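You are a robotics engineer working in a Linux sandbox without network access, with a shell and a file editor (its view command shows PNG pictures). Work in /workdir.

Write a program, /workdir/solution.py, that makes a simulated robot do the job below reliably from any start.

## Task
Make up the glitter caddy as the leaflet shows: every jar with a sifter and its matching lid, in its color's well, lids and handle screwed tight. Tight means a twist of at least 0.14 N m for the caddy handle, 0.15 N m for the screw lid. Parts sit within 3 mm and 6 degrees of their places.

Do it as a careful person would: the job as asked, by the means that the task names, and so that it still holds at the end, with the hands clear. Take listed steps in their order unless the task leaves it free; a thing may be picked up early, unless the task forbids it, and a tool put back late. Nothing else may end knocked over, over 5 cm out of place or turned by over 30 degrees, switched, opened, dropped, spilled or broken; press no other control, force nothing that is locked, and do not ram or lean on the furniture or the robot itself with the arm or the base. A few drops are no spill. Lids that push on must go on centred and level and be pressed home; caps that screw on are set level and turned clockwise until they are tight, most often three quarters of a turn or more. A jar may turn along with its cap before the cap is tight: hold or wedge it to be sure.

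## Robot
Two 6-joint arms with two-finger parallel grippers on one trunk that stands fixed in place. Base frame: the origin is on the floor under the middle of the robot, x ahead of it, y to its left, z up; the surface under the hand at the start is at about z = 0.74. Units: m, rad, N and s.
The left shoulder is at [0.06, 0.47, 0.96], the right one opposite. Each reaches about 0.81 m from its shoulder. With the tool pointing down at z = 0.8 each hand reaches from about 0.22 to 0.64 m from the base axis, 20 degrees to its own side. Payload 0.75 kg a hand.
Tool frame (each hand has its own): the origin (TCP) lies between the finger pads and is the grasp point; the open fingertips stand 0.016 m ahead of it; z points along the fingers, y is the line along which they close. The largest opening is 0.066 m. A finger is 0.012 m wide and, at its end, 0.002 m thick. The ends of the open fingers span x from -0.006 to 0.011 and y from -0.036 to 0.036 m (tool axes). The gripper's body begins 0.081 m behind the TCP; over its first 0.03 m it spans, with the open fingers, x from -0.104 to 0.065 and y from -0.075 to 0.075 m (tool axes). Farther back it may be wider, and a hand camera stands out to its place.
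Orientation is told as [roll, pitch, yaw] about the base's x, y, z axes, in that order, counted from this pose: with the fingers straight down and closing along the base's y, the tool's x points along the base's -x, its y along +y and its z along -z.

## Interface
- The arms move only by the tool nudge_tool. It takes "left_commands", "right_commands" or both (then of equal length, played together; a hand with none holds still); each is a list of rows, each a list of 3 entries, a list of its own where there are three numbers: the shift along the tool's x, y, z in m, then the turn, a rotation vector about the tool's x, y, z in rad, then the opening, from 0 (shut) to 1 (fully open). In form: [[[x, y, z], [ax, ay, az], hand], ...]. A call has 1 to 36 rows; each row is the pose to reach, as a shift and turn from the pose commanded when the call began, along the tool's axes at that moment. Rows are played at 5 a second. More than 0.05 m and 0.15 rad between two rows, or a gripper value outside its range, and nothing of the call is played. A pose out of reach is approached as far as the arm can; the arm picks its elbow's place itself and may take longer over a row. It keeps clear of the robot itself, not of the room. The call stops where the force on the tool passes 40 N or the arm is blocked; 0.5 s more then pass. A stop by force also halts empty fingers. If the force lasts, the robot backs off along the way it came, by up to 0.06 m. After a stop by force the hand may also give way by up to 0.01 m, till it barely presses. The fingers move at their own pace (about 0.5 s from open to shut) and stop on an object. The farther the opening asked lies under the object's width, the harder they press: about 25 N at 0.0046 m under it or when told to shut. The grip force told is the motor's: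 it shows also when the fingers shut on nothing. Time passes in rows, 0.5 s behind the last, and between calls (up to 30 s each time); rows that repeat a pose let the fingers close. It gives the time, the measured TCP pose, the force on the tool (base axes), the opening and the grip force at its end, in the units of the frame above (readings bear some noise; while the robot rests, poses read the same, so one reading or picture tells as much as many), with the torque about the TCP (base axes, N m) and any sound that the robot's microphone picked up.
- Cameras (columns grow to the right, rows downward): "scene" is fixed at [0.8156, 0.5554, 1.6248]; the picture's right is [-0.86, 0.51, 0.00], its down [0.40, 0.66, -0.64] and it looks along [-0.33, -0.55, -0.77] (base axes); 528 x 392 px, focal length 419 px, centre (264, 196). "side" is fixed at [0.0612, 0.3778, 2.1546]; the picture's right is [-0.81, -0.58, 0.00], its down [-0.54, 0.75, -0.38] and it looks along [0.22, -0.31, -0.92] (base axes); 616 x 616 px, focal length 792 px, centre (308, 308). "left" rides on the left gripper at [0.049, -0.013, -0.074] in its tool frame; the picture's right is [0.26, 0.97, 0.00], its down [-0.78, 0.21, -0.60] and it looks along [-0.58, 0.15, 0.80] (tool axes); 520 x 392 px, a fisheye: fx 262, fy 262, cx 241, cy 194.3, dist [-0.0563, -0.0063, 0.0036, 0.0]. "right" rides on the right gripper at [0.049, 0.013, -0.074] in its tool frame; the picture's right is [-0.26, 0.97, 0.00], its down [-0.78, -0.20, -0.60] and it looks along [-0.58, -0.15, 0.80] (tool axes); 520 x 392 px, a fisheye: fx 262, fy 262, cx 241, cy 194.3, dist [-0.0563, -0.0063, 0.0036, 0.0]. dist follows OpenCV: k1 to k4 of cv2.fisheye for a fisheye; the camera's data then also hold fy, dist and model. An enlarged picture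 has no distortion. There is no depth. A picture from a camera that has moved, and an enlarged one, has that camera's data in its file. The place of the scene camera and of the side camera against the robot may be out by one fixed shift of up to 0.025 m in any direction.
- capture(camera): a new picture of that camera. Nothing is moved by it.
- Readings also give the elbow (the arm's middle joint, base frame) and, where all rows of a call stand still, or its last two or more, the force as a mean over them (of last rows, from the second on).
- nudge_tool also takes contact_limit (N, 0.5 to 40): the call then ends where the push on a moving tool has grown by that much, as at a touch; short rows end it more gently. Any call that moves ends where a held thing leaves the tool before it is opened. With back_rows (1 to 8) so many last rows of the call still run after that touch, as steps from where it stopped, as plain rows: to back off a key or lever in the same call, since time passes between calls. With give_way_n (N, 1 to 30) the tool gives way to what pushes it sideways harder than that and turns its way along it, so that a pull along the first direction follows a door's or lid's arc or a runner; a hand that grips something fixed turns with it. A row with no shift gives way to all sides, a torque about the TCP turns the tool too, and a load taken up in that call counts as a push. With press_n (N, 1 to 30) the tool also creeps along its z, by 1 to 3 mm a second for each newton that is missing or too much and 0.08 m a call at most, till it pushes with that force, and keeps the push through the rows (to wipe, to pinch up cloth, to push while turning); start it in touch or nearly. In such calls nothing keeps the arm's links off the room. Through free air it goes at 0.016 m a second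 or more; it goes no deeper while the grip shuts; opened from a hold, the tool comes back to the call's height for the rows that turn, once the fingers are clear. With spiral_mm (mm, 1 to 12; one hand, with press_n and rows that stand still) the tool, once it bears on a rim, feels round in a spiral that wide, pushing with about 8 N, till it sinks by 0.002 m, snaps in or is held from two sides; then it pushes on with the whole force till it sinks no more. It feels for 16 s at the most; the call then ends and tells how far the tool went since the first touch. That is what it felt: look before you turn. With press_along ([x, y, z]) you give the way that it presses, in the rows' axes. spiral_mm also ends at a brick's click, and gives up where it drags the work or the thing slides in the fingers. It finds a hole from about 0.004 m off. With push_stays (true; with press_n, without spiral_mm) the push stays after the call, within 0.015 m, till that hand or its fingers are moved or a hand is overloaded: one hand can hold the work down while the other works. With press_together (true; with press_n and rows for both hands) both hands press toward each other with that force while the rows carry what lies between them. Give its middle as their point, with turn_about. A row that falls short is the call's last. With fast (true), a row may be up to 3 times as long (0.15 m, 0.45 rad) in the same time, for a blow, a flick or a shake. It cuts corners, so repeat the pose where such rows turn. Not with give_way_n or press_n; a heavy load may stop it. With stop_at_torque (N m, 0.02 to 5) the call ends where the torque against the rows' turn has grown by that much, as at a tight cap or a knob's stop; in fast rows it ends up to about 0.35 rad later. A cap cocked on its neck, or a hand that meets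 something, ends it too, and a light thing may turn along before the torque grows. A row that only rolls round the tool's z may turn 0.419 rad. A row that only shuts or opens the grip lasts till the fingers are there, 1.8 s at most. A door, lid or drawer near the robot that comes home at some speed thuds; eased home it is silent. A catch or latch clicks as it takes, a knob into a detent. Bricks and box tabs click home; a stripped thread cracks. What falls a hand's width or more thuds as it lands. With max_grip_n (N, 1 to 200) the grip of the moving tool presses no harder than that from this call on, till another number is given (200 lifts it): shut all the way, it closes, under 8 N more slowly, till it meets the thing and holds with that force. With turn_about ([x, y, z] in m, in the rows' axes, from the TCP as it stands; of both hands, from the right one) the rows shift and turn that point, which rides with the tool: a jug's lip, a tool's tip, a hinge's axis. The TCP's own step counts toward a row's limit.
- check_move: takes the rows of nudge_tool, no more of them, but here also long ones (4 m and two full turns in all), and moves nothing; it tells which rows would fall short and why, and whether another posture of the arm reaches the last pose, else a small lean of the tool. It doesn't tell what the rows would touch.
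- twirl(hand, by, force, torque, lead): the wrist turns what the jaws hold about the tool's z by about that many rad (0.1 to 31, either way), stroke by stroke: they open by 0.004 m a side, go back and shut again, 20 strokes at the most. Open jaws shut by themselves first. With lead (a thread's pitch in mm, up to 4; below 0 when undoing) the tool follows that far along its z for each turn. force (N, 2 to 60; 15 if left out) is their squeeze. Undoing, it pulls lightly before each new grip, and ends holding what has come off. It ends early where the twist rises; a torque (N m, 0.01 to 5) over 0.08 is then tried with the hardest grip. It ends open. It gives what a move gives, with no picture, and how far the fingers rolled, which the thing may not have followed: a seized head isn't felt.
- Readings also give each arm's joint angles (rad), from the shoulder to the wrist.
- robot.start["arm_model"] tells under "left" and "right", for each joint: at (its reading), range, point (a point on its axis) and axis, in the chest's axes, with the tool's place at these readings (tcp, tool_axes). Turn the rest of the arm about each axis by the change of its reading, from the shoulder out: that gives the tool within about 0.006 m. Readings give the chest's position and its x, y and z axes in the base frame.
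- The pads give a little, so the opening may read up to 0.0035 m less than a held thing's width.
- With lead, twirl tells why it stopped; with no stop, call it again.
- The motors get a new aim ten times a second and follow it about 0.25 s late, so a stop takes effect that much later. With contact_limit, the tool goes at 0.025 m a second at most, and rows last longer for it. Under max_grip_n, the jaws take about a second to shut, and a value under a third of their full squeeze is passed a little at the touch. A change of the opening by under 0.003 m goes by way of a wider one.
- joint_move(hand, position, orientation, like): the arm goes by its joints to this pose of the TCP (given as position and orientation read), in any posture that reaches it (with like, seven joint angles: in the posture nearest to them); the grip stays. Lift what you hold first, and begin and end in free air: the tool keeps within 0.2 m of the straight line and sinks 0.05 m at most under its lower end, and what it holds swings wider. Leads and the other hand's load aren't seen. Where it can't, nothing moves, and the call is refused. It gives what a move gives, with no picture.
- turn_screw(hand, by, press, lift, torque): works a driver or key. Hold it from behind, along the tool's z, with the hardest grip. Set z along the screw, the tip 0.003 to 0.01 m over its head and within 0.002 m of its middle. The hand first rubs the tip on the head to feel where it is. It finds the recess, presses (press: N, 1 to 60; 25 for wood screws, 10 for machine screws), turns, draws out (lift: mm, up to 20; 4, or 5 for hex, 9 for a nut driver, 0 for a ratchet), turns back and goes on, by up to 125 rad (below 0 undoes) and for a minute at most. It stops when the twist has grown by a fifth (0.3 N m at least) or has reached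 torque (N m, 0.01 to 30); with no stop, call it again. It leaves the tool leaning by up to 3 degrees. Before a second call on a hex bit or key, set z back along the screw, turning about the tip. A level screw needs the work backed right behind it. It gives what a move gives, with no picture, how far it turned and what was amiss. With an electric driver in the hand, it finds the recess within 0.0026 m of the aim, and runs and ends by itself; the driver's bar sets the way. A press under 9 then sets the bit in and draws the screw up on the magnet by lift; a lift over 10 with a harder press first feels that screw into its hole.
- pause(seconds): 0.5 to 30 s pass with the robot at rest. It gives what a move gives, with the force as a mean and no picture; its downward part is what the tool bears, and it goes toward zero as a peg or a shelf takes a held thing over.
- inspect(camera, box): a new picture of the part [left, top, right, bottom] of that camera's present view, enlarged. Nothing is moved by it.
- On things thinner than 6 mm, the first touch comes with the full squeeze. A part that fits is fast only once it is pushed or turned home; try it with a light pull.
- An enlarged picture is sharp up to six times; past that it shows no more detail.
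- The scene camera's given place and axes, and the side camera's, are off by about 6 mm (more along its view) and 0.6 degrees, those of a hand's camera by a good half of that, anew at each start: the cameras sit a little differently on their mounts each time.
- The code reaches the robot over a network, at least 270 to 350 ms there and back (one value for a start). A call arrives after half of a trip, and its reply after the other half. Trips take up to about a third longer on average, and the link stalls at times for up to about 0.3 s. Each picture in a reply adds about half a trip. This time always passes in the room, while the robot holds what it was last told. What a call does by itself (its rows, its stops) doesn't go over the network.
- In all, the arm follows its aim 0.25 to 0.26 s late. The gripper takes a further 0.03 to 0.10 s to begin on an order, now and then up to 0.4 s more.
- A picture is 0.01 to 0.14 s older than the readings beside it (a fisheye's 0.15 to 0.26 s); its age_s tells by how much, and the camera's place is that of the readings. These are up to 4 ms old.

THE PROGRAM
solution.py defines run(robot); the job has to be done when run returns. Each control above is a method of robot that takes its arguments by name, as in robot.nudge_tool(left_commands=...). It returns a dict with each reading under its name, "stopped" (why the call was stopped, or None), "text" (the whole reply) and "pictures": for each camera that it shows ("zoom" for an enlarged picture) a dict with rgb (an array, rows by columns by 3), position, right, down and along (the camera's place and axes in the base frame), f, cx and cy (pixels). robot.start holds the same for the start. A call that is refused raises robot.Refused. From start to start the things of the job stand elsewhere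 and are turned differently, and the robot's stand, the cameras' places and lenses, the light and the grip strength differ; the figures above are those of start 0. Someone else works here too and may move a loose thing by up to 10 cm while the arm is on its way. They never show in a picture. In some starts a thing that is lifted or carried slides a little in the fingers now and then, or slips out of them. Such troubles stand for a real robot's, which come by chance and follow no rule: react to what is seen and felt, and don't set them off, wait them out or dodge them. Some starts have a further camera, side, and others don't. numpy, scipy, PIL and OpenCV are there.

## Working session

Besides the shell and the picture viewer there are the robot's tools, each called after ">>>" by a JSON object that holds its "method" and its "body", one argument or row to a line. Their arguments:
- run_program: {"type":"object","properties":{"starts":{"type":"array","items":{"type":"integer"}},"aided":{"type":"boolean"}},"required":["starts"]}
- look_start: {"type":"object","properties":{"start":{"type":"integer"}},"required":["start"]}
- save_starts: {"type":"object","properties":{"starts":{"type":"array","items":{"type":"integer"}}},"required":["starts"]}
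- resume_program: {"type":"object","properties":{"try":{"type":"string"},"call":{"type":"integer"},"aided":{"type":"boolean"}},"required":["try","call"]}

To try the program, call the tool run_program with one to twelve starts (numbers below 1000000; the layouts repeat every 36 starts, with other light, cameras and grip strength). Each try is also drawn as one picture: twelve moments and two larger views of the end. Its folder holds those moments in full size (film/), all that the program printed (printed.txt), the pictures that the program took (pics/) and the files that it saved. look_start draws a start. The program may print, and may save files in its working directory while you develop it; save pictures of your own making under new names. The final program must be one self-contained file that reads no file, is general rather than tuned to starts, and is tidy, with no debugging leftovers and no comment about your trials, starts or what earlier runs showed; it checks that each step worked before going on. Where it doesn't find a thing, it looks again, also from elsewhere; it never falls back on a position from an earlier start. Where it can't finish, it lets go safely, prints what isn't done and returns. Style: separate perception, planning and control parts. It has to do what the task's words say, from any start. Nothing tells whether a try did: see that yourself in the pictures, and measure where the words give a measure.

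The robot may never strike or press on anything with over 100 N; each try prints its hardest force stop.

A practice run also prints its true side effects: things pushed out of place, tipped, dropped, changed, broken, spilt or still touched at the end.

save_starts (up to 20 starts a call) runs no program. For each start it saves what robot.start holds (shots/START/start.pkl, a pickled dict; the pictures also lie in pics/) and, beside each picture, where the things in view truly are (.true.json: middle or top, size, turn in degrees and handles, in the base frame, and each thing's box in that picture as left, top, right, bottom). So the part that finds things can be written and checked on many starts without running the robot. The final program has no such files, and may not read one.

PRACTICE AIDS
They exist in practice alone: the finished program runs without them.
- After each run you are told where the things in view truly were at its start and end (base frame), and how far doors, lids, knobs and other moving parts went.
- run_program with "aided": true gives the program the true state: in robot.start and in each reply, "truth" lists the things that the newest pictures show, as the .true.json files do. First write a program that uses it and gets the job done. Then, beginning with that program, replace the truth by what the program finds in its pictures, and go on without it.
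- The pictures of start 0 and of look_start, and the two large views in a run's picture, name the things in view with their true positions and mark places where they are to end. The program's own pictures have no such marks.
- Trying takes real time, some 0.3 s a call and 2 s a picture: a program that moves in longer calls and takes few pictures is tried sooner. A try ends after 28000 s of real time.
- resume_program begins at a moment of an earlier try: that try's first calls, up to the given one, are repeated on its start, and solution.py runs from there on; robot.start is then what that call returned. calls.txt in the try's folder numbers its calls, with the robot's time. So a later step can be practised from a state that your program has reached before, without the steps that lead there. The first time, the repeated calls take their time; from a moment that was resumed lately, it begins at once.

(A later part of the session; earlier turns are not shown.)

```bash
cd /workdir && wc -l src/*.py && cat src/00_head.py src/10_geometry.py src/20_parts.py src/30_view.py src/32_fit.py
```

```text
   14 src/00_head.py
  107 src/10_geometry.py
   76 src/20_parts.py
   93 src/30_view.py
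  156 src/32_fit.py
  116 src/36_table.py
   16 src/37_caddy.py
  150 src/38_locate.py
   80 src/44_calibration.py
   77 src/50_chain.py
  225 src/60_plan.py
  126 src/70_arm.py
 1236 total
"""Makes up the glitter caddy: jars, sifters, lids and handle, in the leaflet's order."""

import itertools
import math
from dataclasses import dataclass, field
from functools import cache, cached_property

import cv2
import numpy as np
from scipy import ndimage
from scipy.optimize import least_squares
from scipy.spatial import cKDTree
from scipy.spatial.transform import Rotation

# ======================================================================
# Geometry
# ======================================================================

UP = np.array([0.0, 0.0, 1.0])
TOOL_DOWN = np.diag([-1.0, 1.0, -1.0])


def norm(v):
    return float(np.linalg.norm(v))


def unit(v):
    v = np.asarray(v, float)
    return v / np.maximum(np.linalg.norm(v, axis=-1, keepdims=True), 1e-12)


def angle_between(a, b):
    return math.acos(min(1.0, max(-1.0, float(unit(a) @ unit(b)))))


def heading(angle):
    """Level unit vector(s) at this angle from the x axis."""
    return np.stack([np.cos(angle), np.sin(angle), np.zeros_like(angle, float)], -1)


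def circle(count):
    return heading(np.arange(count) * 2 * math.pi / count)


def level(v):
    return np.asarray(v) * [1.0, 1.0, 0.0]


def leaning(tilt, direction):
    return math.cos(tilt) * UP + math.sin(tilt) * unit(direction)


def bearing(v):
    return math.atan2(v[1], v[0])


def rotation(vector):
    return cv2.Rodrigues(np.asarray(vector, float))[0]


def rotation_vector(matrix):
    return Rotation.from_matrix(matrix).as_rotvec()


def rotation_onto(a, b):
    """The smallest rotation that turns direction a into direction b."""
    axis = np.cross(a, b)
    if norm(axis) < 1e-9:
        axis = np.cross(a, [0.6, 0.8, 0.0])
    return rotation(unit(axis) * angle_between(a, b))


class Pose:
    """A rigid transform with rotation R and position p."""

    def __init__(self, R=None, p=(0.0, 0.0, 0.0)):
        self.R = np.eye(3) if R is None else np.asarray(R, float)
        self.p = np.array(p, float)

    @classmethod
    def along(cls, axis, p):
        return cls(rotation_onto(UP, unit(axis)), p)

    @property
    def z(self):
        return self.R[:, 2]

    def __matmul__(self, other):
        if isinstance(other, Pose):
            return Pose(self.R @ other.R, self.R @ other.p + self.p)
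        return np.asarray(other, float) @ self.R.T + self.p

    def inverse(self):
        return Pose(self.R.T, -self.R.T @ self.p)

    def shifted(self, shift):
        return Pose(self.R, self.p + shift)

    def raised(self, height):
        return self.shifted(UP * height)

    def stepped(self, step):
        """This pose after a shift and a turn (six numbers) in its own axes."""
        return self @ Pose(rotation(step[3:]), step[:3])

    def step_to(self, other):
        relative = self.inverse() @ other
        return np.r_[relative.p, rotation_vector(relative.R)]

    def toward(self, other, share):
        return self.stepped(self.step_to(other) * share)

    def turned_about(self, point, R):
        return Pose(R @ self.R, point + R @ (self.p - point))


def tool_axes(yaw, pitch=0.0):
    """Fingers down, facing along yaw, with their tips swung that way by pitch."""
    return rotation([0, 0, yaw]) @ rotation([0, -pitch, 0]) @ TOOL_DOWN


# ======================================================================
# The parts
# ======================================================================

COLOURS = ("pink", "gold", "green", "blue", "purple")  # anticlockwise round the caddy

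WELL_CIRCLE = 0.062
RING_RADIUS = 0.0315
CADDY_HEIGHT = 0.022
CADDY_RADIUS = 0.100


def well_centre(colour):
    """Middle of a well's mouth in the caddy's frame, whose origin is at the stud's root."""
    return WELL_CIRCLE * heading(2 * math.pi * COLOURS.index(colour) / 5)


class Shape:
    """A solid of revolution about z with its origin at half height, given in millimetres.

    body is its outer profile, paint that of what shows its colour and marks are further
    visible circles, all as (radius, height over the foot). Most of its colour is seen at
    the height bulk, the pads take it at the height grip, and in its place its middle
    stands at the height seat over the origin of what carries it."""

    def __init__(self, name, body, paint=None, marks=(), bulk=0, grip=0, seat=0):
        self.name = name
        self.length = body[-1][1] / 1000
        self.body, self.paint, self.marks = (np.reshape(profile, (-1, 2)) / 1000 - [0, self.length / 2]
                                             for profile in (body, paint or body, marks))
        self.radius = self.body[:, 0].max()
        self.bulk, self.grip = bulk / 1000 - self.length / 2, grip / 1000 - self.length / 2
        self.seat = seat / 1000

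    def depth(self, axis):
        """How far its lowest point lies under its middle."""
        return float(np.max(self.body @ [norm(axis[:2]), -axis[2]]))

    @cache
    def skin(self, spacing):
        """Points all over its surface."""
        profile = np.r_[[[0, -self.length / 2]], self.body, [[0, self.length / 2]]]
        section = np.concatenate([np.linspace(a, b, 2 + int(norm(b - a) / spacing))[1:] for a, b in zip(profile, profile[1:])])
        return np.concatenate([radius * circle(1 + int(2 * math.pi * radius / spacing)) + height * UP for radius, height in section])


JAR = Shape("jar", [(22, 0), (22, 40), (18, 43.5), (18, 56)],
            paint=[(20.4, 2), (20.4, 39.8), (15.6, 42.2), (15.6, 46.5)],
            marks=[(22, 0), (22.1, 20), (22.1, 36), (18.6, 45.3), (15.9, 55.5)], bulk=24, grip=31, seat=12)
SIFTER = Shape("sifter", [(14.5, 0), (14.5, 5.5), (18, 5.6), (18, 15.4)], marks=[(1.6, 15.7)], bulk=13, grip=13, seat=30)
LID = Shape("lid", [(23, 0), (23, 22)], paint=[(22.6, 0), (22.6, 21.5)], bulk=16, grip=13, seat=29)
HANDLE = Shape("handle", [(10, 0), (10, 14.3), (7, 24), (7, 78.5), (14.5, 90), (16.7, 95), (17, 99), (15.5, 104),
                          (11.5, 108.7), (4, 112)], bulk=98, grip=98, seat=56)
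STUD = Shape("stud", [(4, 0), (4, 12)], grip=10)
PETAL = Shape("petal", [(38, 0), (38, 22)])


@dataclass(eq=False)
class Part:
    shape: Shape
    paint: str
    pose: Pose = None  # None while it has to be looked for
    placed: bool = False
    views: list = field(default_factory=list)  # pictures that show it where it lies

    def __str__(self):
        return f"{self.paint} {self.shape.name}"

    @property
    def spot(self):
        return self.pose @ (UP * self.shape.bulk)

    def edges(self, eye):
        return shape_edges(self.shape, self.paint, eye)


# ======================================================================
# Perception: pictures
# ======================================================================

MAT_CHROMA = np.array([-0.08, -0.05], np.float32)

PAINT_RULES = {
    "pink": lambda a, b: a - np.abs(b),
    "gold": lambda a, b: b - 2.4 * np.abs(a) - 0.04,
    "green": lambda a, b: -a - 2.0 * np.maximum(-b, 0) - 0.5 * np.maximum(b, 0) - 0.05,
    "blue": lambda a, b: -0.55 * a - 0.83 * b - np.abs(0.83 * a - 0.55 * b) - 0.08,
    "purple": lambda a, b: 0.6 * a - 0.8 * b - np.abs(0.8 * a + 0.6 * b),
    "brown": lambda a, b: 2.0 * np.minimum(a - 0.5 * b, b - 0.4 * a),
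    "white": lambda a, b: 0.3 - 3.0 * np.maximum(np.hypot(a - 0.025, (b - 2 * a) / 2), 0.03),
}


class View:
    """A picture together with its lens and the pose of its camera."""

    def __init__(self, picture, pose=None, cast=(0.0, 0.0)):
        self.rgb = np.asarray(picture["rgb"], np.uint8)
        self.height, self.width = self.rgb.shape[:2]
        self.f = float(picture["f"])
        self.centre = np.array([picture["cx"], picture["cy"]]) - 0.5
        fisheye = picture.get("model") == "fisheye"
        self.bend = np.r_[np.asarray(picture["dist"], float)[::-1], 1.0] if fisheye else None
        axes = np.column_stack([picture[k] for k in ("right", "down", "along")])
        self.pose = pose or Pose(Rotation.from_matrix(axes).as_matrix(), picture["position"])
        self.cast = np.float32(cast)
        self._paints = {}

    def project(self, points):
        local = (np.asarray(points, float) - self.pose.p) @ self.pose.R
        across, depth = local[..., :2], local[..., 2:]
        if self.bend is None:
            return self.centre + self.f * across / np.maximum(depth, 1e-4)
        radius = np.maximum(np.linalg.norm(across, axis=-1, keepdims=True), 1e-9)
        angle = np.arctan2(radius, depth)
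        return self.centre + self.f * angle * np.polyval(self.bend, angle**2) * across / radius

    def scale(self, point):
        """Pixels to a metre at this point."""
        sight = point - self.pose.p
        return self.f / (norm(sight) if self.bend is not None else max(sight @ self.pose.z, 0.01))

    def shows(self, pixels, margin=0.0):
        limit = np.array([self.width - 1, self.height - 1]) - margin
        return np.all((pixels >= margin) & (pixels <= limit), axis=-1)

    def shows_clearly(self, pixels):
        return self.shows(pixels, 3) & (self.sample(self.blind, pixels) == 0)

    @staticmethod
    def sample(image, pixels):
        grid = np.clip(pixels, -1e4, 1e4).astype(np.float32)
        values = cv2.remap(image, grid.reshape(-1, *grid.shape[-2:]), None, cv2.INTER_LINEAR,
                           borderMode=cv2.BORDER_REPLICATE)
        return values.reshape(grid.shape[:-1] + image.shape[2:])

    @cached_property
    def levels(self):
        """Logarithms of the colours."""
        return np.log(cv2.GaussianBlur(np.float32(self.rgb), (0, 0), 0.7 if self.bend is not None else 1.0) + 8)

    @property
    def chroma(self):
        """Red against green and yellow against blue; shadows hardly change them."""
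        red, green, blue = cv2.split(self.levels)
        return red - green - self.cast[0], (red + green) / 2 - blue - self.cast[1]

    def paint(self, name):
        """How strongly every pixel shows a paint."""
        if name not in self._paints:
            self._paints[name] = np.clip(PAINT_RULES[name](*self.chroma), 0, 0.45)
        return self._paints[name]

    @cached_property
    def ground(self):
        """Where the picture shows the mat, and where bare wood."""
        a, b = (cv2.blur(channel, (3, 3)) for channel in self.chroma)
        return (np.uint8((np.abs(a + 0.08) < 0.05) & (np.abs(b - 2 * a - 0.11) < 0.07)),
                np.uint8((np.abs(a - 0.2) < 0.11) & (np.abs(b - 2 * a - 0.05) < 0.09)))

    @cached_property
    def blind(self):
        """Where the black fingers or the rim of the lens hide the room."""
        colours = cv2.blur(self.rgb, (3, 3))
        dark = (colours.max(axis=2) < 48) & (np.ptp(colours, axis=2) < 14)
        dark = cv2.morphologyEx(dark.astype(np.uint8), cv2.MORPH_OPEN, np.ones((5, 5), np.uint8))
        return cv2.dilate(dark, np.ones((5, 5), np.uint8))


# ======================================================================
# Perception: fitting the outline of a known shape to pictures
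# ======================================================================

ROUGH = 0.01  # searches this wide go by the silhouette alone


@dataclass
class Edge:
    """A run of points on a model's edge; paint is what ends there, if anything does."""
    points: np.ndarray
    tangents: np.ndarray
    outward: np.ndarray
    paint: str = None

    def clear_of(self, eye, shape, pose):
        """The part of this edge that a shape at this pose doesn't hide."""
        local = pose.inverse()
        keep = ~hidden_and_backed(shape, local @ eye, local @ self.points, 0.0005)[0]
        return Edge(self.points[keep], self.tangents[keep], self.outward[keep], self.paint)


def hidden_and_backed(shape, eye, points, margin):
    """Whether the shape lies before each point, and whether it lies behind it."""
    radii, heights = shape.paint.T
    sight = points - eye
    shares = (heights - eye[2]) / np.where(np.abs(sight[:, 2:]) < 1e-6, 1e-6, sight[:, 2:])
    through = np.linalg.norm(eye[:2] + shares[..., None] * sight[:, None, :2], axis=2) < radii + margin
    return np.any(through & (shares < 1), axis=1), np.any(through & (shares >= 1), axis=1)


def ring_edges(eye):
    """The outer edges of the caddy's five painted rings."""
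    radial = circle(64)
    return [Edge(well_centre(colour) + RING_RADIUS * radial, np.cross(UP, radial), radial, colour) for colour in COLOURS]


def shape_edges(shape, paint, eye, spacing=0.0015):
    """The silhouette, creases and marks of a shape as seen from a point in its own frame."""
    faces = np.r_[[[0.0, -1.0]], unit(np.diff(shape.paint, axis=0))[:, ::-1] * [1, -1], [[0.0, 1.0]]]
    runs = []

    def ring(radius, height):
        radial = circle(max(32, int(2 * math.pi * radius / spacing)))
        return radial, radius * radial + height * UP, radial[:, [1, 0, 2]] * [-1, 1, 0]

    for k, (radius, height) in enumerate(shape.paint):
        radial, points, tangents = ring(radius, height)
        normals = faces[k:k + 2, :1, None] * radial + faces[k:k + 2, 1:, None] * UP
        facing = (np.sum(normals * (eye - points), axis=2) > 0).sum(axis=0)
        keep = (facing == 1) | ((facing == 2) & (faces[k] @ faces[k + 1] < 0.6))
        runs.append(np.c_[points, tangents, normals.sum(axis=0), facing == 1][keep])
    for low, high, (out, up) in zip(shape.paint, shape.paint[1:], faces[1:]):
        cosine = (low[0] - up / out * (eye[2] - low[1])) / max(norm(eye[:2]), 1e-6)
        section = np.linspace(low, high, int(norm(high - low) / spacing) + 2)[1:-1]
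        for side in (-1, 1) if abs(cosine) < 1 else ():
            plane = np.array([heading(bearing(eye) + side * math.acos(cosine)), UP])
            runs.append(np.c_[section @ plane, np.tile(np.r_[unit(high - low) @ plane, [out, up] @ plane, 1], (len(section), 1))])
    for radius, height in shape.marks:
        radial, points, tangents = ring(radius, height)
        runs.append(np.c_[points, tangents, radial, np.zeros(len(points))])

    table = np.concatenate(runs)
    hidden, backed = hidden_and_backed(shape, eye, table[:, :3], -0.0002)
    seen, rim = ~hidden, (table[:, 9] > 0) & ~backed
    rank = np.where(rim, -1, np.repeat(np.arange(len(runs)), [len(run) for run in runs]))
    pairs = cKDTree(unit(table[:, :3] - eye) * norm(eye)).query_pairs(0.6 * spacing, output_type="ndarray")
    first, second = np.r_[pairs, pairs[:, ::-1]].T
    seen[second[seen[first] & (rank[first] < rank[second])]] = False  # edges that coincide count once
    return [Edge(*np.hsplit(table[chosen, :9], 3), name)
            for chosen, name in ((seen & rim, paint), (seen & ~rim, None))]


class Evidence:
    """For each point of an edge: how much a picture looks like it at each distance across it."""

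    STEPS, SPARE = 20, 12

    def __init__(self, view, edge, pose, reach):
        points = pose @ edge.points
        across = unit(np.cross(edge.tangents @ pose.R.T, points - view.pose.p))
        across *= np.where(np.sum(across * (edge.outward @ pose.R.T), axis=1) < 0, -1, 1)[:, None]
        pixels, stride = view.project(points), reach / self.STEPS
        offsets = np.arange(-self.STEPS - self.SPARE, self.STEPS + self.SPARE + 1)[:, None]
        lines = np.float32(pixels[:, None] + offsets * (view.project(points + stride * across) - pixels)[:, None])

        if reach >= ROUGH:
            filled = 1.0 - view.sample(np.maximum(*view.ground), lines)
            strength = np.minimum(view.sample(view.paint(edge.paint), lines), 0.2) + 0.2 * filled
            response = self._drop(strength / 0.35, 0.006 / stride)
        else:
            response = self._sharpness(view.sample(view.levels, lines), max(0.8, 1 / (stride * view.scale(pose.p))))
            if edge.paint:
                response *= 0.3 + 0.7 * self._drop(view.sample(view.paint(edge.paint), lines) / 0.1, 0.002 / stride)
            else:
                response = np.maximum(response - response.mean(axis=1, keepdims=True), 0)
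        self.response = response[:, self.SPARE:-self.SPARE]
        self.levers = np.c_[across, np.cross(points - pose.p, across)]
        self.painted = np.full(len(points), bool(edge.paint))
        self.seen = view.shows(pixels, 3) & view.shows_clearly(view.project(points + 0.002 * across))

    def _drop(self, strength, width):
        width = int(np.clip(width, 2, self.SPARE))
        return np.clip(ndimage.correlate1d(strength, np.r_[np.ones(width), 0, -np.ones(width)] / width, axis=1), 0, 1)

    @staticmethod
    def _sharpness(levels, blur):
        slope = ndimage.gaussian_filter(levels, (1, blur, 0), order=(0, 1, 0), truncate=2.5)
        contrast = 2.5 * blur * np.linalg.norm(slope - 0.7 * slope.mean(axis=2, keepdims=True), axis=2)
        return contrast / (ndimage.maximum_filter1d(contrast, 1 + 2 * int(3 * blur), axis=1) + 0.06)


@dataclass
class Fit:
    pose: Pose
    support: float  # how well its visible edges lie on those of the pictures, 0 to 1
    visible: float  # how many whole silhouettes the pictures show of it


def fit_edges(views, edges_from, start, spread, reaches):
    """Moves a pose till its model's edges lie on those of the pictures.

    The rows of spread are the shifts and turns (base axes) by which the pose may be off."""
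    spread = np.asarray(spread, float)
    pose, moved = start, np.zeros(len(spread))
    offsets = np.linspace(-1, 1, 2 * Evidence.STEPS + 1, dtype=np.float32)
    for reach in reaches:
        found = [Evidence(view, edge, pose, reach) for view in views
                 for edge in edges_from(pose.inverse() @ view.pose.p)
                 if len(edge.points) > 3 and (edge.paint or reach < ROUGH)]
        if not any(item.painted.any() for item in found):
            return Fit(pose, 0.0, 0.0)
        levers, response, painted, seen = (np.concatenate([getattr(item, key) for item in found])
                                           for key in ("levers", "response", "painted", "seen"))
        visible = len(views) * seen[painted].mean()
        if np.sum(seen & painted) < 15:
            return Fit(pose, 0.0, visible)
        gains, response, painted = levers[seen] @ spread.T / reach, response[seen], painted[seen]
        step = np.zeros(len(spread))
        for width in (0.45, 0.45, 0.3, 0.3, 0.2, 0.2, 0.15, 0.15):
            misses = offsets - np.float32(gains @ step)[:, None]
            near = response * np.exp(-0.5 * (misses / np.float32(width)) ** 2)
            pulls = near * response**2
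            weighted = gains.T * near.max(axis=1) ** 2 * 30 / (painted.sum() * width**2)
            step = step + np.linalg.solve(weighted @ gains + np.eye(len(step)),
                                          weighted @ (np.sum(pulls * misses, axis=1) / (pulls.sum(axis=1) + 1e-6)) - moved - step)
        moved = moved + step
        pose = Pose(rotation(moved @ spread[:, 3:]) @ start.R, start.p + moved @ spread[:, :3])
    return Fit(pose, float(np.sum(near.max(axis=1) - 0.15 * ~painted) / painted.sum()), visible)


def freedom(across, height, tilt=0.0, yaw=0.0):
    sizes = np.array([across, across, height, tilt, tilt, yaw])
    return np.diag(sizes)[sizes > 0]
```

```bash
cd /workdir && cat src/36_table.py src/37_caddy.py src/38_locate.py src/44_calibration.py
```

```text
# ======================================================================
# Perception: the table and what lies on it
# ======================================================================

TABLE_TOP = 0.740
MAT_TOP = 0.748


class Grid:
    """Square cells over all of the table that the hands can reach."""

    CELL = 0.003
    CORNER = np.array([0.15, -0.75])
    SHAPE = (270, 480)
    POINTS = np.dstack([CORNER + CELL * np.indices(SHAPE).transpose(1, 2, 0), np.zeros(SHAPE)])

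    @classmethod
    def index(cls, points):
        cells = np.clip(np.rint((points[..., :2] - cls.CORNER) / cls.CELL), 0, np.array(cls.SHAPE) - 1).astype(int)
        return cells[..., 0], cells[..., 1]

    @classmethod
    def at(cls, layer, points):
        return layer[cls.index(points)]

    @classmethod
    def distances(cls, point):
        return np.hypot(cls.POINTS[..., 0] - point[0], cls.POINTS[..., 1] - point[1])

    @classmethod
    def disc(cls, radius):
        return cv2.getStructuringElement(cv2.MORPH_ELLIPSE, (1 + 2 * round(radius / cls.CELL),) * 2)


class Mat:
    """Where the work mat covers the table."""

    def __init__(self, views):
        votes = np.zeros(Grid.SHAPE)
        for view in views:
            pixels = view.project(Grid.POINTS + UP * MAT_TOP)
            votes += (view.sample(view.ground[0], pixels) - 0.5) * view.shows_clearly(pixels)
        covered = cv2.morphologyEx((votes > 0).astype(np.uint8), cv2.MORPH_OPEN, Grid.disc(0.021))
        _, labels, stats, _ = cv2.connectedComponentsWithStats((votes > 0).astype(np.uint8))
        cells = np.argwhere((labels == 1 + stats[1:, cv2.CC_STAT_AREA].argmax()) & (covered > 0))
        corners = cv2.boxPoints(cv2.minAreaRect(np.float32(cells[:, ::-1])))
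        inside = cv2.fillConvexPoly(np.zeros(Grid.SHAPE, np.uint8), np.rint(corners).astype(np.int32), 1) > 0
        self.margin = Grid.CELL * (ndimage.distance_transform_edt(inside) - ndimage.distance_transform_edt(~inside))
        self.inward = np.dstack([*np.gradient(ndimage.gaussian_filter(self.margin, 2)), np.zeros(Grid.SHAPE)])
        self.ground = np.where(inside, MAT_TOP, TABLE_TOP)


def find_spots(views, paints):
    """For each paint, the points where the views agree on a patch of it amid bare ground, best first."""
    levels = (0.762, 0.785, 0.82, 0.845)
    inner, outer = (patch / np.float32(patch.sum()) for patch in
                    (Grid.disc(0.015), Grid.disc(0.033) - np.pad(Grid.disc(0.027), 2)))
    scores = np.zeros((len(paints), len(levels), *Grid.SHAPE), np.float32)
    for k, z in enumerate(levels):
        count = np.zeros(Grid.SHAPE, np.float32)
        for view in views:
            pixels = np.float32(view.project(Grid.POINTS + UP * z))
            clear = np.float32(view.shows_clearly(pixels))
            seen, around = cv2.filter2D(clear, -1, inner) > 0.8, cv2.filter2D(clear, -1, outer) + 0.01
            bare = cv2.filter2D(clear * view.sample(np.maximum(*view.ground), pixels), -1, outer) / around
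            count += seen
            for score, paint in zip(scores, paints):
                if k < 2 or paint == "brown":
                    strength = view.sample(view.paint(paint), pixels)
                    excess = cv2.filter2D(strength, -1, inner) - cv2.filter2D(strength * clear, -1, outer) / around
                    score[k] += seen * np.tanh(excess / 0.25) * (1 if k > 1 else np.minimum(1.5 * bare, 1))
        scores[:, k] /= count + 0.3
    spots = {}
    for score, paint in zip(scores, paints):
        best = score.max(axis=0)
        peaks = np.argwhere((best == cv2.dilate(best, Grid.disc(0.03))) & (best > 0.15))
        spots[paint] = [Grid.POINTS[i, j] + UP * levels[score[:, i, j].argmax()]
                        for i, j in sorted(peaks, key=lambda cell: -best[tuple(cell)])]
    return spots


def find_clutter(views, mat, known):
    """How high things other than the known ones (point clouds) can stand on each cell.

    A column ends where some picture shows bare ground behind it."""
    masks, covered, free = [], np.zeros(Grid.SHAPE, bool), np.zeros(Grid.SHAPE, bool)
    for view in views:
        pixels = view.project(Grid.POINTS + UP * MAT_TOP)
        wood, unknown = cv2.erode(view.ground[1], np.ones((3, 3), np.uint8)), view.blind.copy()
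        on_mat = pixels[(mat.margin > 0.006) & view.shows(pixels, -20)]
        if len(on_mat):
            cv2.fillConvexPoly(wood, cv2.convexHull(np.int32(on_mat)), 0)
        for cloud in known:
            middle = cloud.mean(axis=0)
            if view.shows(view.project(middle), -150):
                cv2.fillConvexPoly(unknown, cv2.convexHull(np.int32(view.project(cloud + 0.008 * unit(cloud - middle)))), 1)
        masks.append(cv2.morphologyEx(view.ground[0] | wood, cv2.MORPH_OPEN, np.ones((7, 7), np.uint8)) * (1 - unknown))
        seen = view.shows(pixels, 3) & (view.sample(unknown, pixels) == 0)
        covered |= seen
        free |= seen & (view.sample(masks[-1], pixels) > 0)
    covered &= ~free & (Grid.POINTS[..., 0] > Grid.POINTS[mat.margin > 0, 0].min())
    covered = cv2.morphologyEx(np.uint8(covered), cv2.MORPH_OPEN, np.ones((2, 2), np.uint8)) > 0
    covered &= (np.abs(mat.margin) > 0.012)

    steps = np.arange(MAT_TOP, MAT_TOP + 0.25, 0.008)
    columns = Grid.POINTS[covered][None] + steps[:, None, None] * UP
    tops = np.full(columns.shape[1], steps[-1])
    for view, mask in zip(views, masks):
        pixels = view.project(columns)
        column, row = np.moveaxis(np.int32(np.clip(pixels + 0.5, 0, [view.width - 1, view.height - 1])), -1, 0)
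        tops = np.minimum(tops, np.where(view.shows(pixels) & (mask[row, column] > 0), steps[:, None], np.inf).min(axis=0))
    heights = np.zeros(Grid.SHAPE)
    heights[covered] = tops
    return heights


def find_caddy(view):
    """Looks for the five rings anywhere on the table."""
    grid = Grid.POINTS + UP * (MAT_TOP + CADDY_HEIGHT)
    pixels, disc = view.project(grid), np.float32(Grid.disc(0.029))
    maps = [np.sqrt(np.abs(cv2.filter2D(np.minimum(view.sample(view.paint(colour), pixels), 0.2) * view.shows(pixels), -1, disc)))
            for colour in COLOURS]
    options = []
    for yaw in np.radians(np.arange(0, 360, 5)):
        turn = rotation(UP * yaw)
        total = sum(np.roll(paint, np.rint(-(turn @ well_centre(colour))[:2] / Grid.CELL).astype(int), (0, 1))
                    for colour, paint in zip(COLOURS, maps)) * (grid[..., 0] < 0.72)
        options.append((total.max(), Pose(turn, grid[np.unravel_index(total.argmax(), total.shape)])))
    rough = max(options, key=lambda option: option[0])[1]
    return fit_edges([view], ring_edges, rough, freedom(0.02, 0.02, 0.15, 0.15), (0.016, 0.012, 0.008, 0.005, 0.003, 0.002))


# ======================================================================
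# Perception: where a part is
# ======================================================================

COARSE, FINE = (0.024, 0.012), (0.005, 0.003)
SEEN = {JAR: 0.36, SIFTER: 0.5, LID: 0.55, HANDLE: 0.33}  # the least support of a loose part
PLAIN = {JAR: 0.55, SIFTER: 0.68, LID: 0.7, HANDLE: 0.48}  # with this much, no other attitude is tried


def views_of(views, spot):
    """The sharpest few of the views that show a spot."""
    around = spot + 0.012 * circle(6)
    showing = [view for view in views if view.shows_clearly(view.project(around)).mean() > 0.6]
    return sorted(showing, key=lambda view: norm(view.pose.p - spot) / view.f)[:4]


def fit_loose(part, views, world, spot):
    """The pose of a loose part near a spot: upright, tilted on the mat's edge, or any other way up."""
    shape, mat = part.shape, world.mat
    if not views:
        return Fit(Pose(p=spot), 0.0, 0.0)
    upright = fit_edges(views, part.edges, world.rest(part, UP, spot), freedom(0.008, 0.002), COARSE + FINE)
    margin = Grid.at(mat.margin, upright.pose.p)
    fits = [(upright, -0.05 if 0.005 - shape.body[0, 0] < margin < -0.005 else 0.06)]
    if -shape.radius - 0.008 < margin < 0.008:
        outward = -unit(Grid.at(mat.inward, upright.pose.p))
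        spread = np.r_[freedom(0.008, 0.002, 0.02), [np.r_[0, 0, 0, 0.1 * np.cross(UP, outward)]]]
        fits += [(fit_edges(views, part.edges, world.rest(part, leaning(tilt, outward), spot), spread, COARSE + FINE), 0.04)
                 for tilt in (0.22, 0.45)]
    if max(fit.support for fit, _ in fits) < PLAIN[shape]:
        axes = [-UP] * (shape in (SIFTER, LID)) + [leaning(tilt, way) for tilt in (0.6, 1.55) for way in circle(12)]
        starts = [world.rest(part, axis, spot - shape.bulk * axis) for axis in axes]
        rough = [fit_edges(views, part.edges, start, freedom(0.01, 0.005, 0.2, 0.25), COARSE) for start in starts]
        fits += [(fit_edges(views, part.edges, fit.pose, freedom(0.005, 0.004, 0.15, 0.15), COARSE[1:] + FINE), 0.0)
                 for fit in sorted(rough, key=lambda fit: -fit.support)[:6]]
    return max(fits, key=lambda entry: entry[0].support + entry[1])[0]


def fit_near(views, edges_from, start, spread, scatter):
    """The best of the fits begun at a pose and at steps (rows like spread's) to both sides of it."""
    def merit(fit):
        step = np.r_[fit.pose.p - start.p, np.cross(start.z, fit.pose.z)]
        return fit.support - 0.01 * min(np.sum(np.linalg.lstsq(np.transpose(spread), step, rcond=None)[0] ** 2), 12)

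    steps = np.r_[np.zeros((1, 6)), scatter, -np.asarray(scatter)]
    return max((fit_edges(views, edges_from, Pose(rotation(step[3:]) @ start.R, start.p + step[:3]), spread, FINE + (0.002,))
                for step in steps), key=merit)


def fit_held(part, view, tool, hold):
    """Where a part sits between the fingers; it may have slid, or swung about the pads."""
    start = tool @ hold
    arm = -part.shape.grip * start.z
    shifts = np.c_[tool.R.T, np.zeros((3, 3))] * [[0.002], [0.001], [0.002]]
    turns = np.array([0.05 * tool.R[:, 1], (0.05 if part.shape is HANDLE else 0.015) * np.cross(tool.R[:, 1], start.z)])
    spread = np.r_[shifts, np.c_[np.cross(turns, arm), turns]]
    scatter = np.r_[1.5 * spread[[0, 2, 3]], 4 * spread[[0, 2, 3]]]
    return fit_near([view], part.edges, start, spread, scatter)


def unhidden(edges_from, pose, covers):
    """A model's edges without what the covering parts hide of it at about this pose."""
    def edges(eye):
        left = edges_from(eye)
        for cover in covers:
            left = [edge.clear_of(eye, cover.shape, pose.inverse() @ cover.pose) for edge in left]
        return left
    return edges


class World:
    """What is known of the table, the caddy and the parts."""

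    def __init__(self):
        self.jars = {colour: Part(JAR, colour) for colour in COLOURS}
        self.sifters = {colour: Part(SIFTER, "white") for colour in COLOURS}
        self.lids = {colour: Part(LID, colour) for colour in COLOURS}
        self.handle = Part(HANDLE, "brown")
        self.caddy = self.mat = None
        self.clutter = np.zeros(Grid.SHAPE)

    @property
    def parts(self):
        return [*self.lids.values(), *self.jars.values(), *self.sifters.values(), self.handle]

    @property
    def loose(self):
        return [part for part in self.parts if part.pose and not part.placed]

    def others(self, part):
        return [other for other in self.parts if other.pose and other is not part]

    def seat(self, part):
        """Where a part belongs."""
        if part is self.handle:
            return Pose(p=self.caddy.p + UP * HANDLE.seat)
        colour = next(c for c in COLOURS if part in (self.jars[c], self.sifters[c], self.lids[c]))
        base = self.caddy @ well_centre(colour) if part.shape is JAR else self.jars[colour].pose.p
        return Pose(p=base + UP * part.shape.seat)

    def move_caddy(self, pose):
        for part in self.parts:
            if part.placed:
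                part.pose = pose @ self.caddy.inverse() @ part.pose
        self.caddy = pose

    def clouds(self, without=None):
        petals = [PETAL.skin(0.002) + well_centre(colour) - UP * CADDY_HEIGHT / 2 for colour in COLOURS]
        hub = [PETAL.skin(0.002) - UP * CADDY_HEIGHT / 2] + [STUD.skin(0.002) + UP * STUD.length / 2] * (without is not STUD)
        return [self.caddy @ cloud for cloud in petals + hub] + [part.pose @ part.shape.skin(0.002) for part in self.others(without)]

    def heights(self, without=None):
        """The top of the ground, the caddy or a part over each cell."""
        heights, points = self.mat.ground.copy(), np.concatenate(self.clouds(without))
        np.maximum.at(heights, Grid.index(points), points[:, 2])
        return heights

    def rest(self, part, axis, point):
        """The pose of a part that stands on the ground with this axis, its middle over the point."""
        shape = part.shape
        low = point + shape.radius * unit(level(axis)) * axis[2] - axis * shape.length / 2 * abs(axis[2])
        return Pose.along(axis, [*point[:2], Grid.at(self.mat.ground, low) + shape.depth(axis)])

    def find_parts(self, views):
        """Forgets the loose parts that the views show to be gone, and looks for all that are missing."""
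        for part in self.loose:
            showing = views_of(views, part.spot)
            fit = fit_edges(showing, part.edges, part.pose, freedom(0.002, 0.001), FINE) if showing else None
            if fit and fit.visible > 0.8 and fit.support < 0.6 * SEEN[part.shape]:
                part.pose = None
        missing = [part for part in self.parts if not part.pose]
        spots = find_spots(views, sorted({part.paint for part in missing})) if missing else {}

        @cache
        def fit_at(shape, paint, rank):
            return fit_loose(Part(shape, paint), views_of(views, spots[paint][rank]), self, spots[paint][rank])

        for part in missing:
            ranks = [rank for rank, spot in enumerate(spots[part.paint]) if self._vacant(spot)][:6 if part.shape is SIFTER else 3]
            fits = [fit_at(part.shape, part.paint, rank) for rank in ranks]
            fits = [fit for fit in fits if fit.support > SEEN[part.shape] and fit.visible > 0.9 and self._vacant(fit.pose.p)]
            if fits:
                part.pose = max(fits, key=lambda fit: fit.support - 0.1 / fit.visible).pose
                part.views = views_of(views, part.spot)

    def _vacant(self, point):
        return (norm(level(point - self.caddy.p)) > CADDY_RADIUS - 0.01 and point[0] < 0.86
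                and all(norm(level(point - part.spot)) > 0.028 for part in self.loose))


# ======================================================================
# Perception: where the hands and their cameras truly are
# ======================================================================

SIGHTING_NOISE = np.r_[[0.0004] * 3, [0.003] * 3]


class HandEye:
    """An arm's joint offsets and the seat of its camera on the gripper."""

    SPREAD = np.r_[[0.01] * 3, [0.06] * 3, 0.003, 0.003, 0.006, [0.005] * 3]

    def __init__(self, chain):
        self.chain = chain
        self.errors = np.zeros(12)
        self.cast = np.zeros(2)
        self.mounts = []

    @property
    def offsets(self):
        return self.errors[:6]

    @property
    def mount(self):
        """The camera's pose in the tool's frame."""
        return Pose().stepped(np.median(self.mounts, axis=0)).stepped(self.errors[6:])

    def view(self, picture, motors):
        view = View(picture, cast=self.cast)
        view.eye, view.motors = self, motors
        view.told_mount = self.chain.forward(motors).inverse() @ view.pose
        self.mounts.append(Pose().step_to(view.told_mount))
        view.pose = self.camera(view, self.errors)
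        return view

    def balance(self, views):
        """Takes the camera's colour cast from how it shows the mat."""
        samples = []
        for view in views:
            chroma = np.dstack(view.chroma) - MAT_CHROMA
            grey = np.all(np.abs(chroma) < [0.09, 0.13], axis=2) & (view.rgb.min(axis=2) > 80) & (view.rgb.max(axis=2) < 190)
            samples.append(chroma[grey] + view.cast)
        self.cast = np.median(np.concatenate(samples + [[self.cast]]), axis=0)

    def camera(self, view, errors):
        return self.chain.forward(view.motors + errors[:6]) @ view.told_mount.stepped(errors[6:])

    def sensitivity(self, joints, point):
        """How each error shifts and turns a thing seen at this point."""
        tool, axes, pivots = self.chain.links(joints)
        camera = tool @ self.mount
        axes = np.r_[axes, np.zeros((3, 3)), camera.R.T]
        shifts = np.cross(axes, point - np.r_[pivots, [camera.p] * 6])
        shifts[6:9] = camera.R.T
        return np.r_[shifts.T, axes.T]


def calibrate(eyes, sightings):
    """Sets the eyes' errors so that all sightings (view, caddy's pose in the camera) agree.

    Returns the caddy's pose and by how far each sighting misses it."""
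    first = sightings[0][0].pose @ sightings[0][1]
    flat = Pose(rotation(UP * bearing(first.R[:, 0])), [*first.p[:2], MAT_TOP + CADDY_HEIGHT])

    def errors_of(values):
        return {eye: values[6 + 12 * i:18 + 12 * i] * HandEye.SPREAD for i, eye in enumerate(eyes)}

    def residuals(values):
        caddy, errors = flat.stepped(values[:6] * 0.01), errors_of(values)
        misses = [caddy.step_to(view.eye.camera(view, errors[view.eye]) @ seen) / SIGHTING_NOISE for view, seen in sightings]
        return np.r_[np.ravel(misses), values[2:5] * [3, 10, 10], values[6:]]

    start = np.r_[np.zeros(6), np.ravel([eye.errors / HandEye.SPREAD for eye in eyes])]
    values = least_squares(residuals, start, loss="soft_l1", f_scale=2.0, ftol=1e-5).x
    for eye, errors in errors_of(values).items():
        eye.errors = errors
    caddy = flat.stepped(values[:6] * 0.01 * [1, 1, 1, 0, 0, 1])
    return caddy, [norm((view.eye.camera(view, view.eye.errors) @ seen).p - caddy.p) for view, seen in sightings]
```

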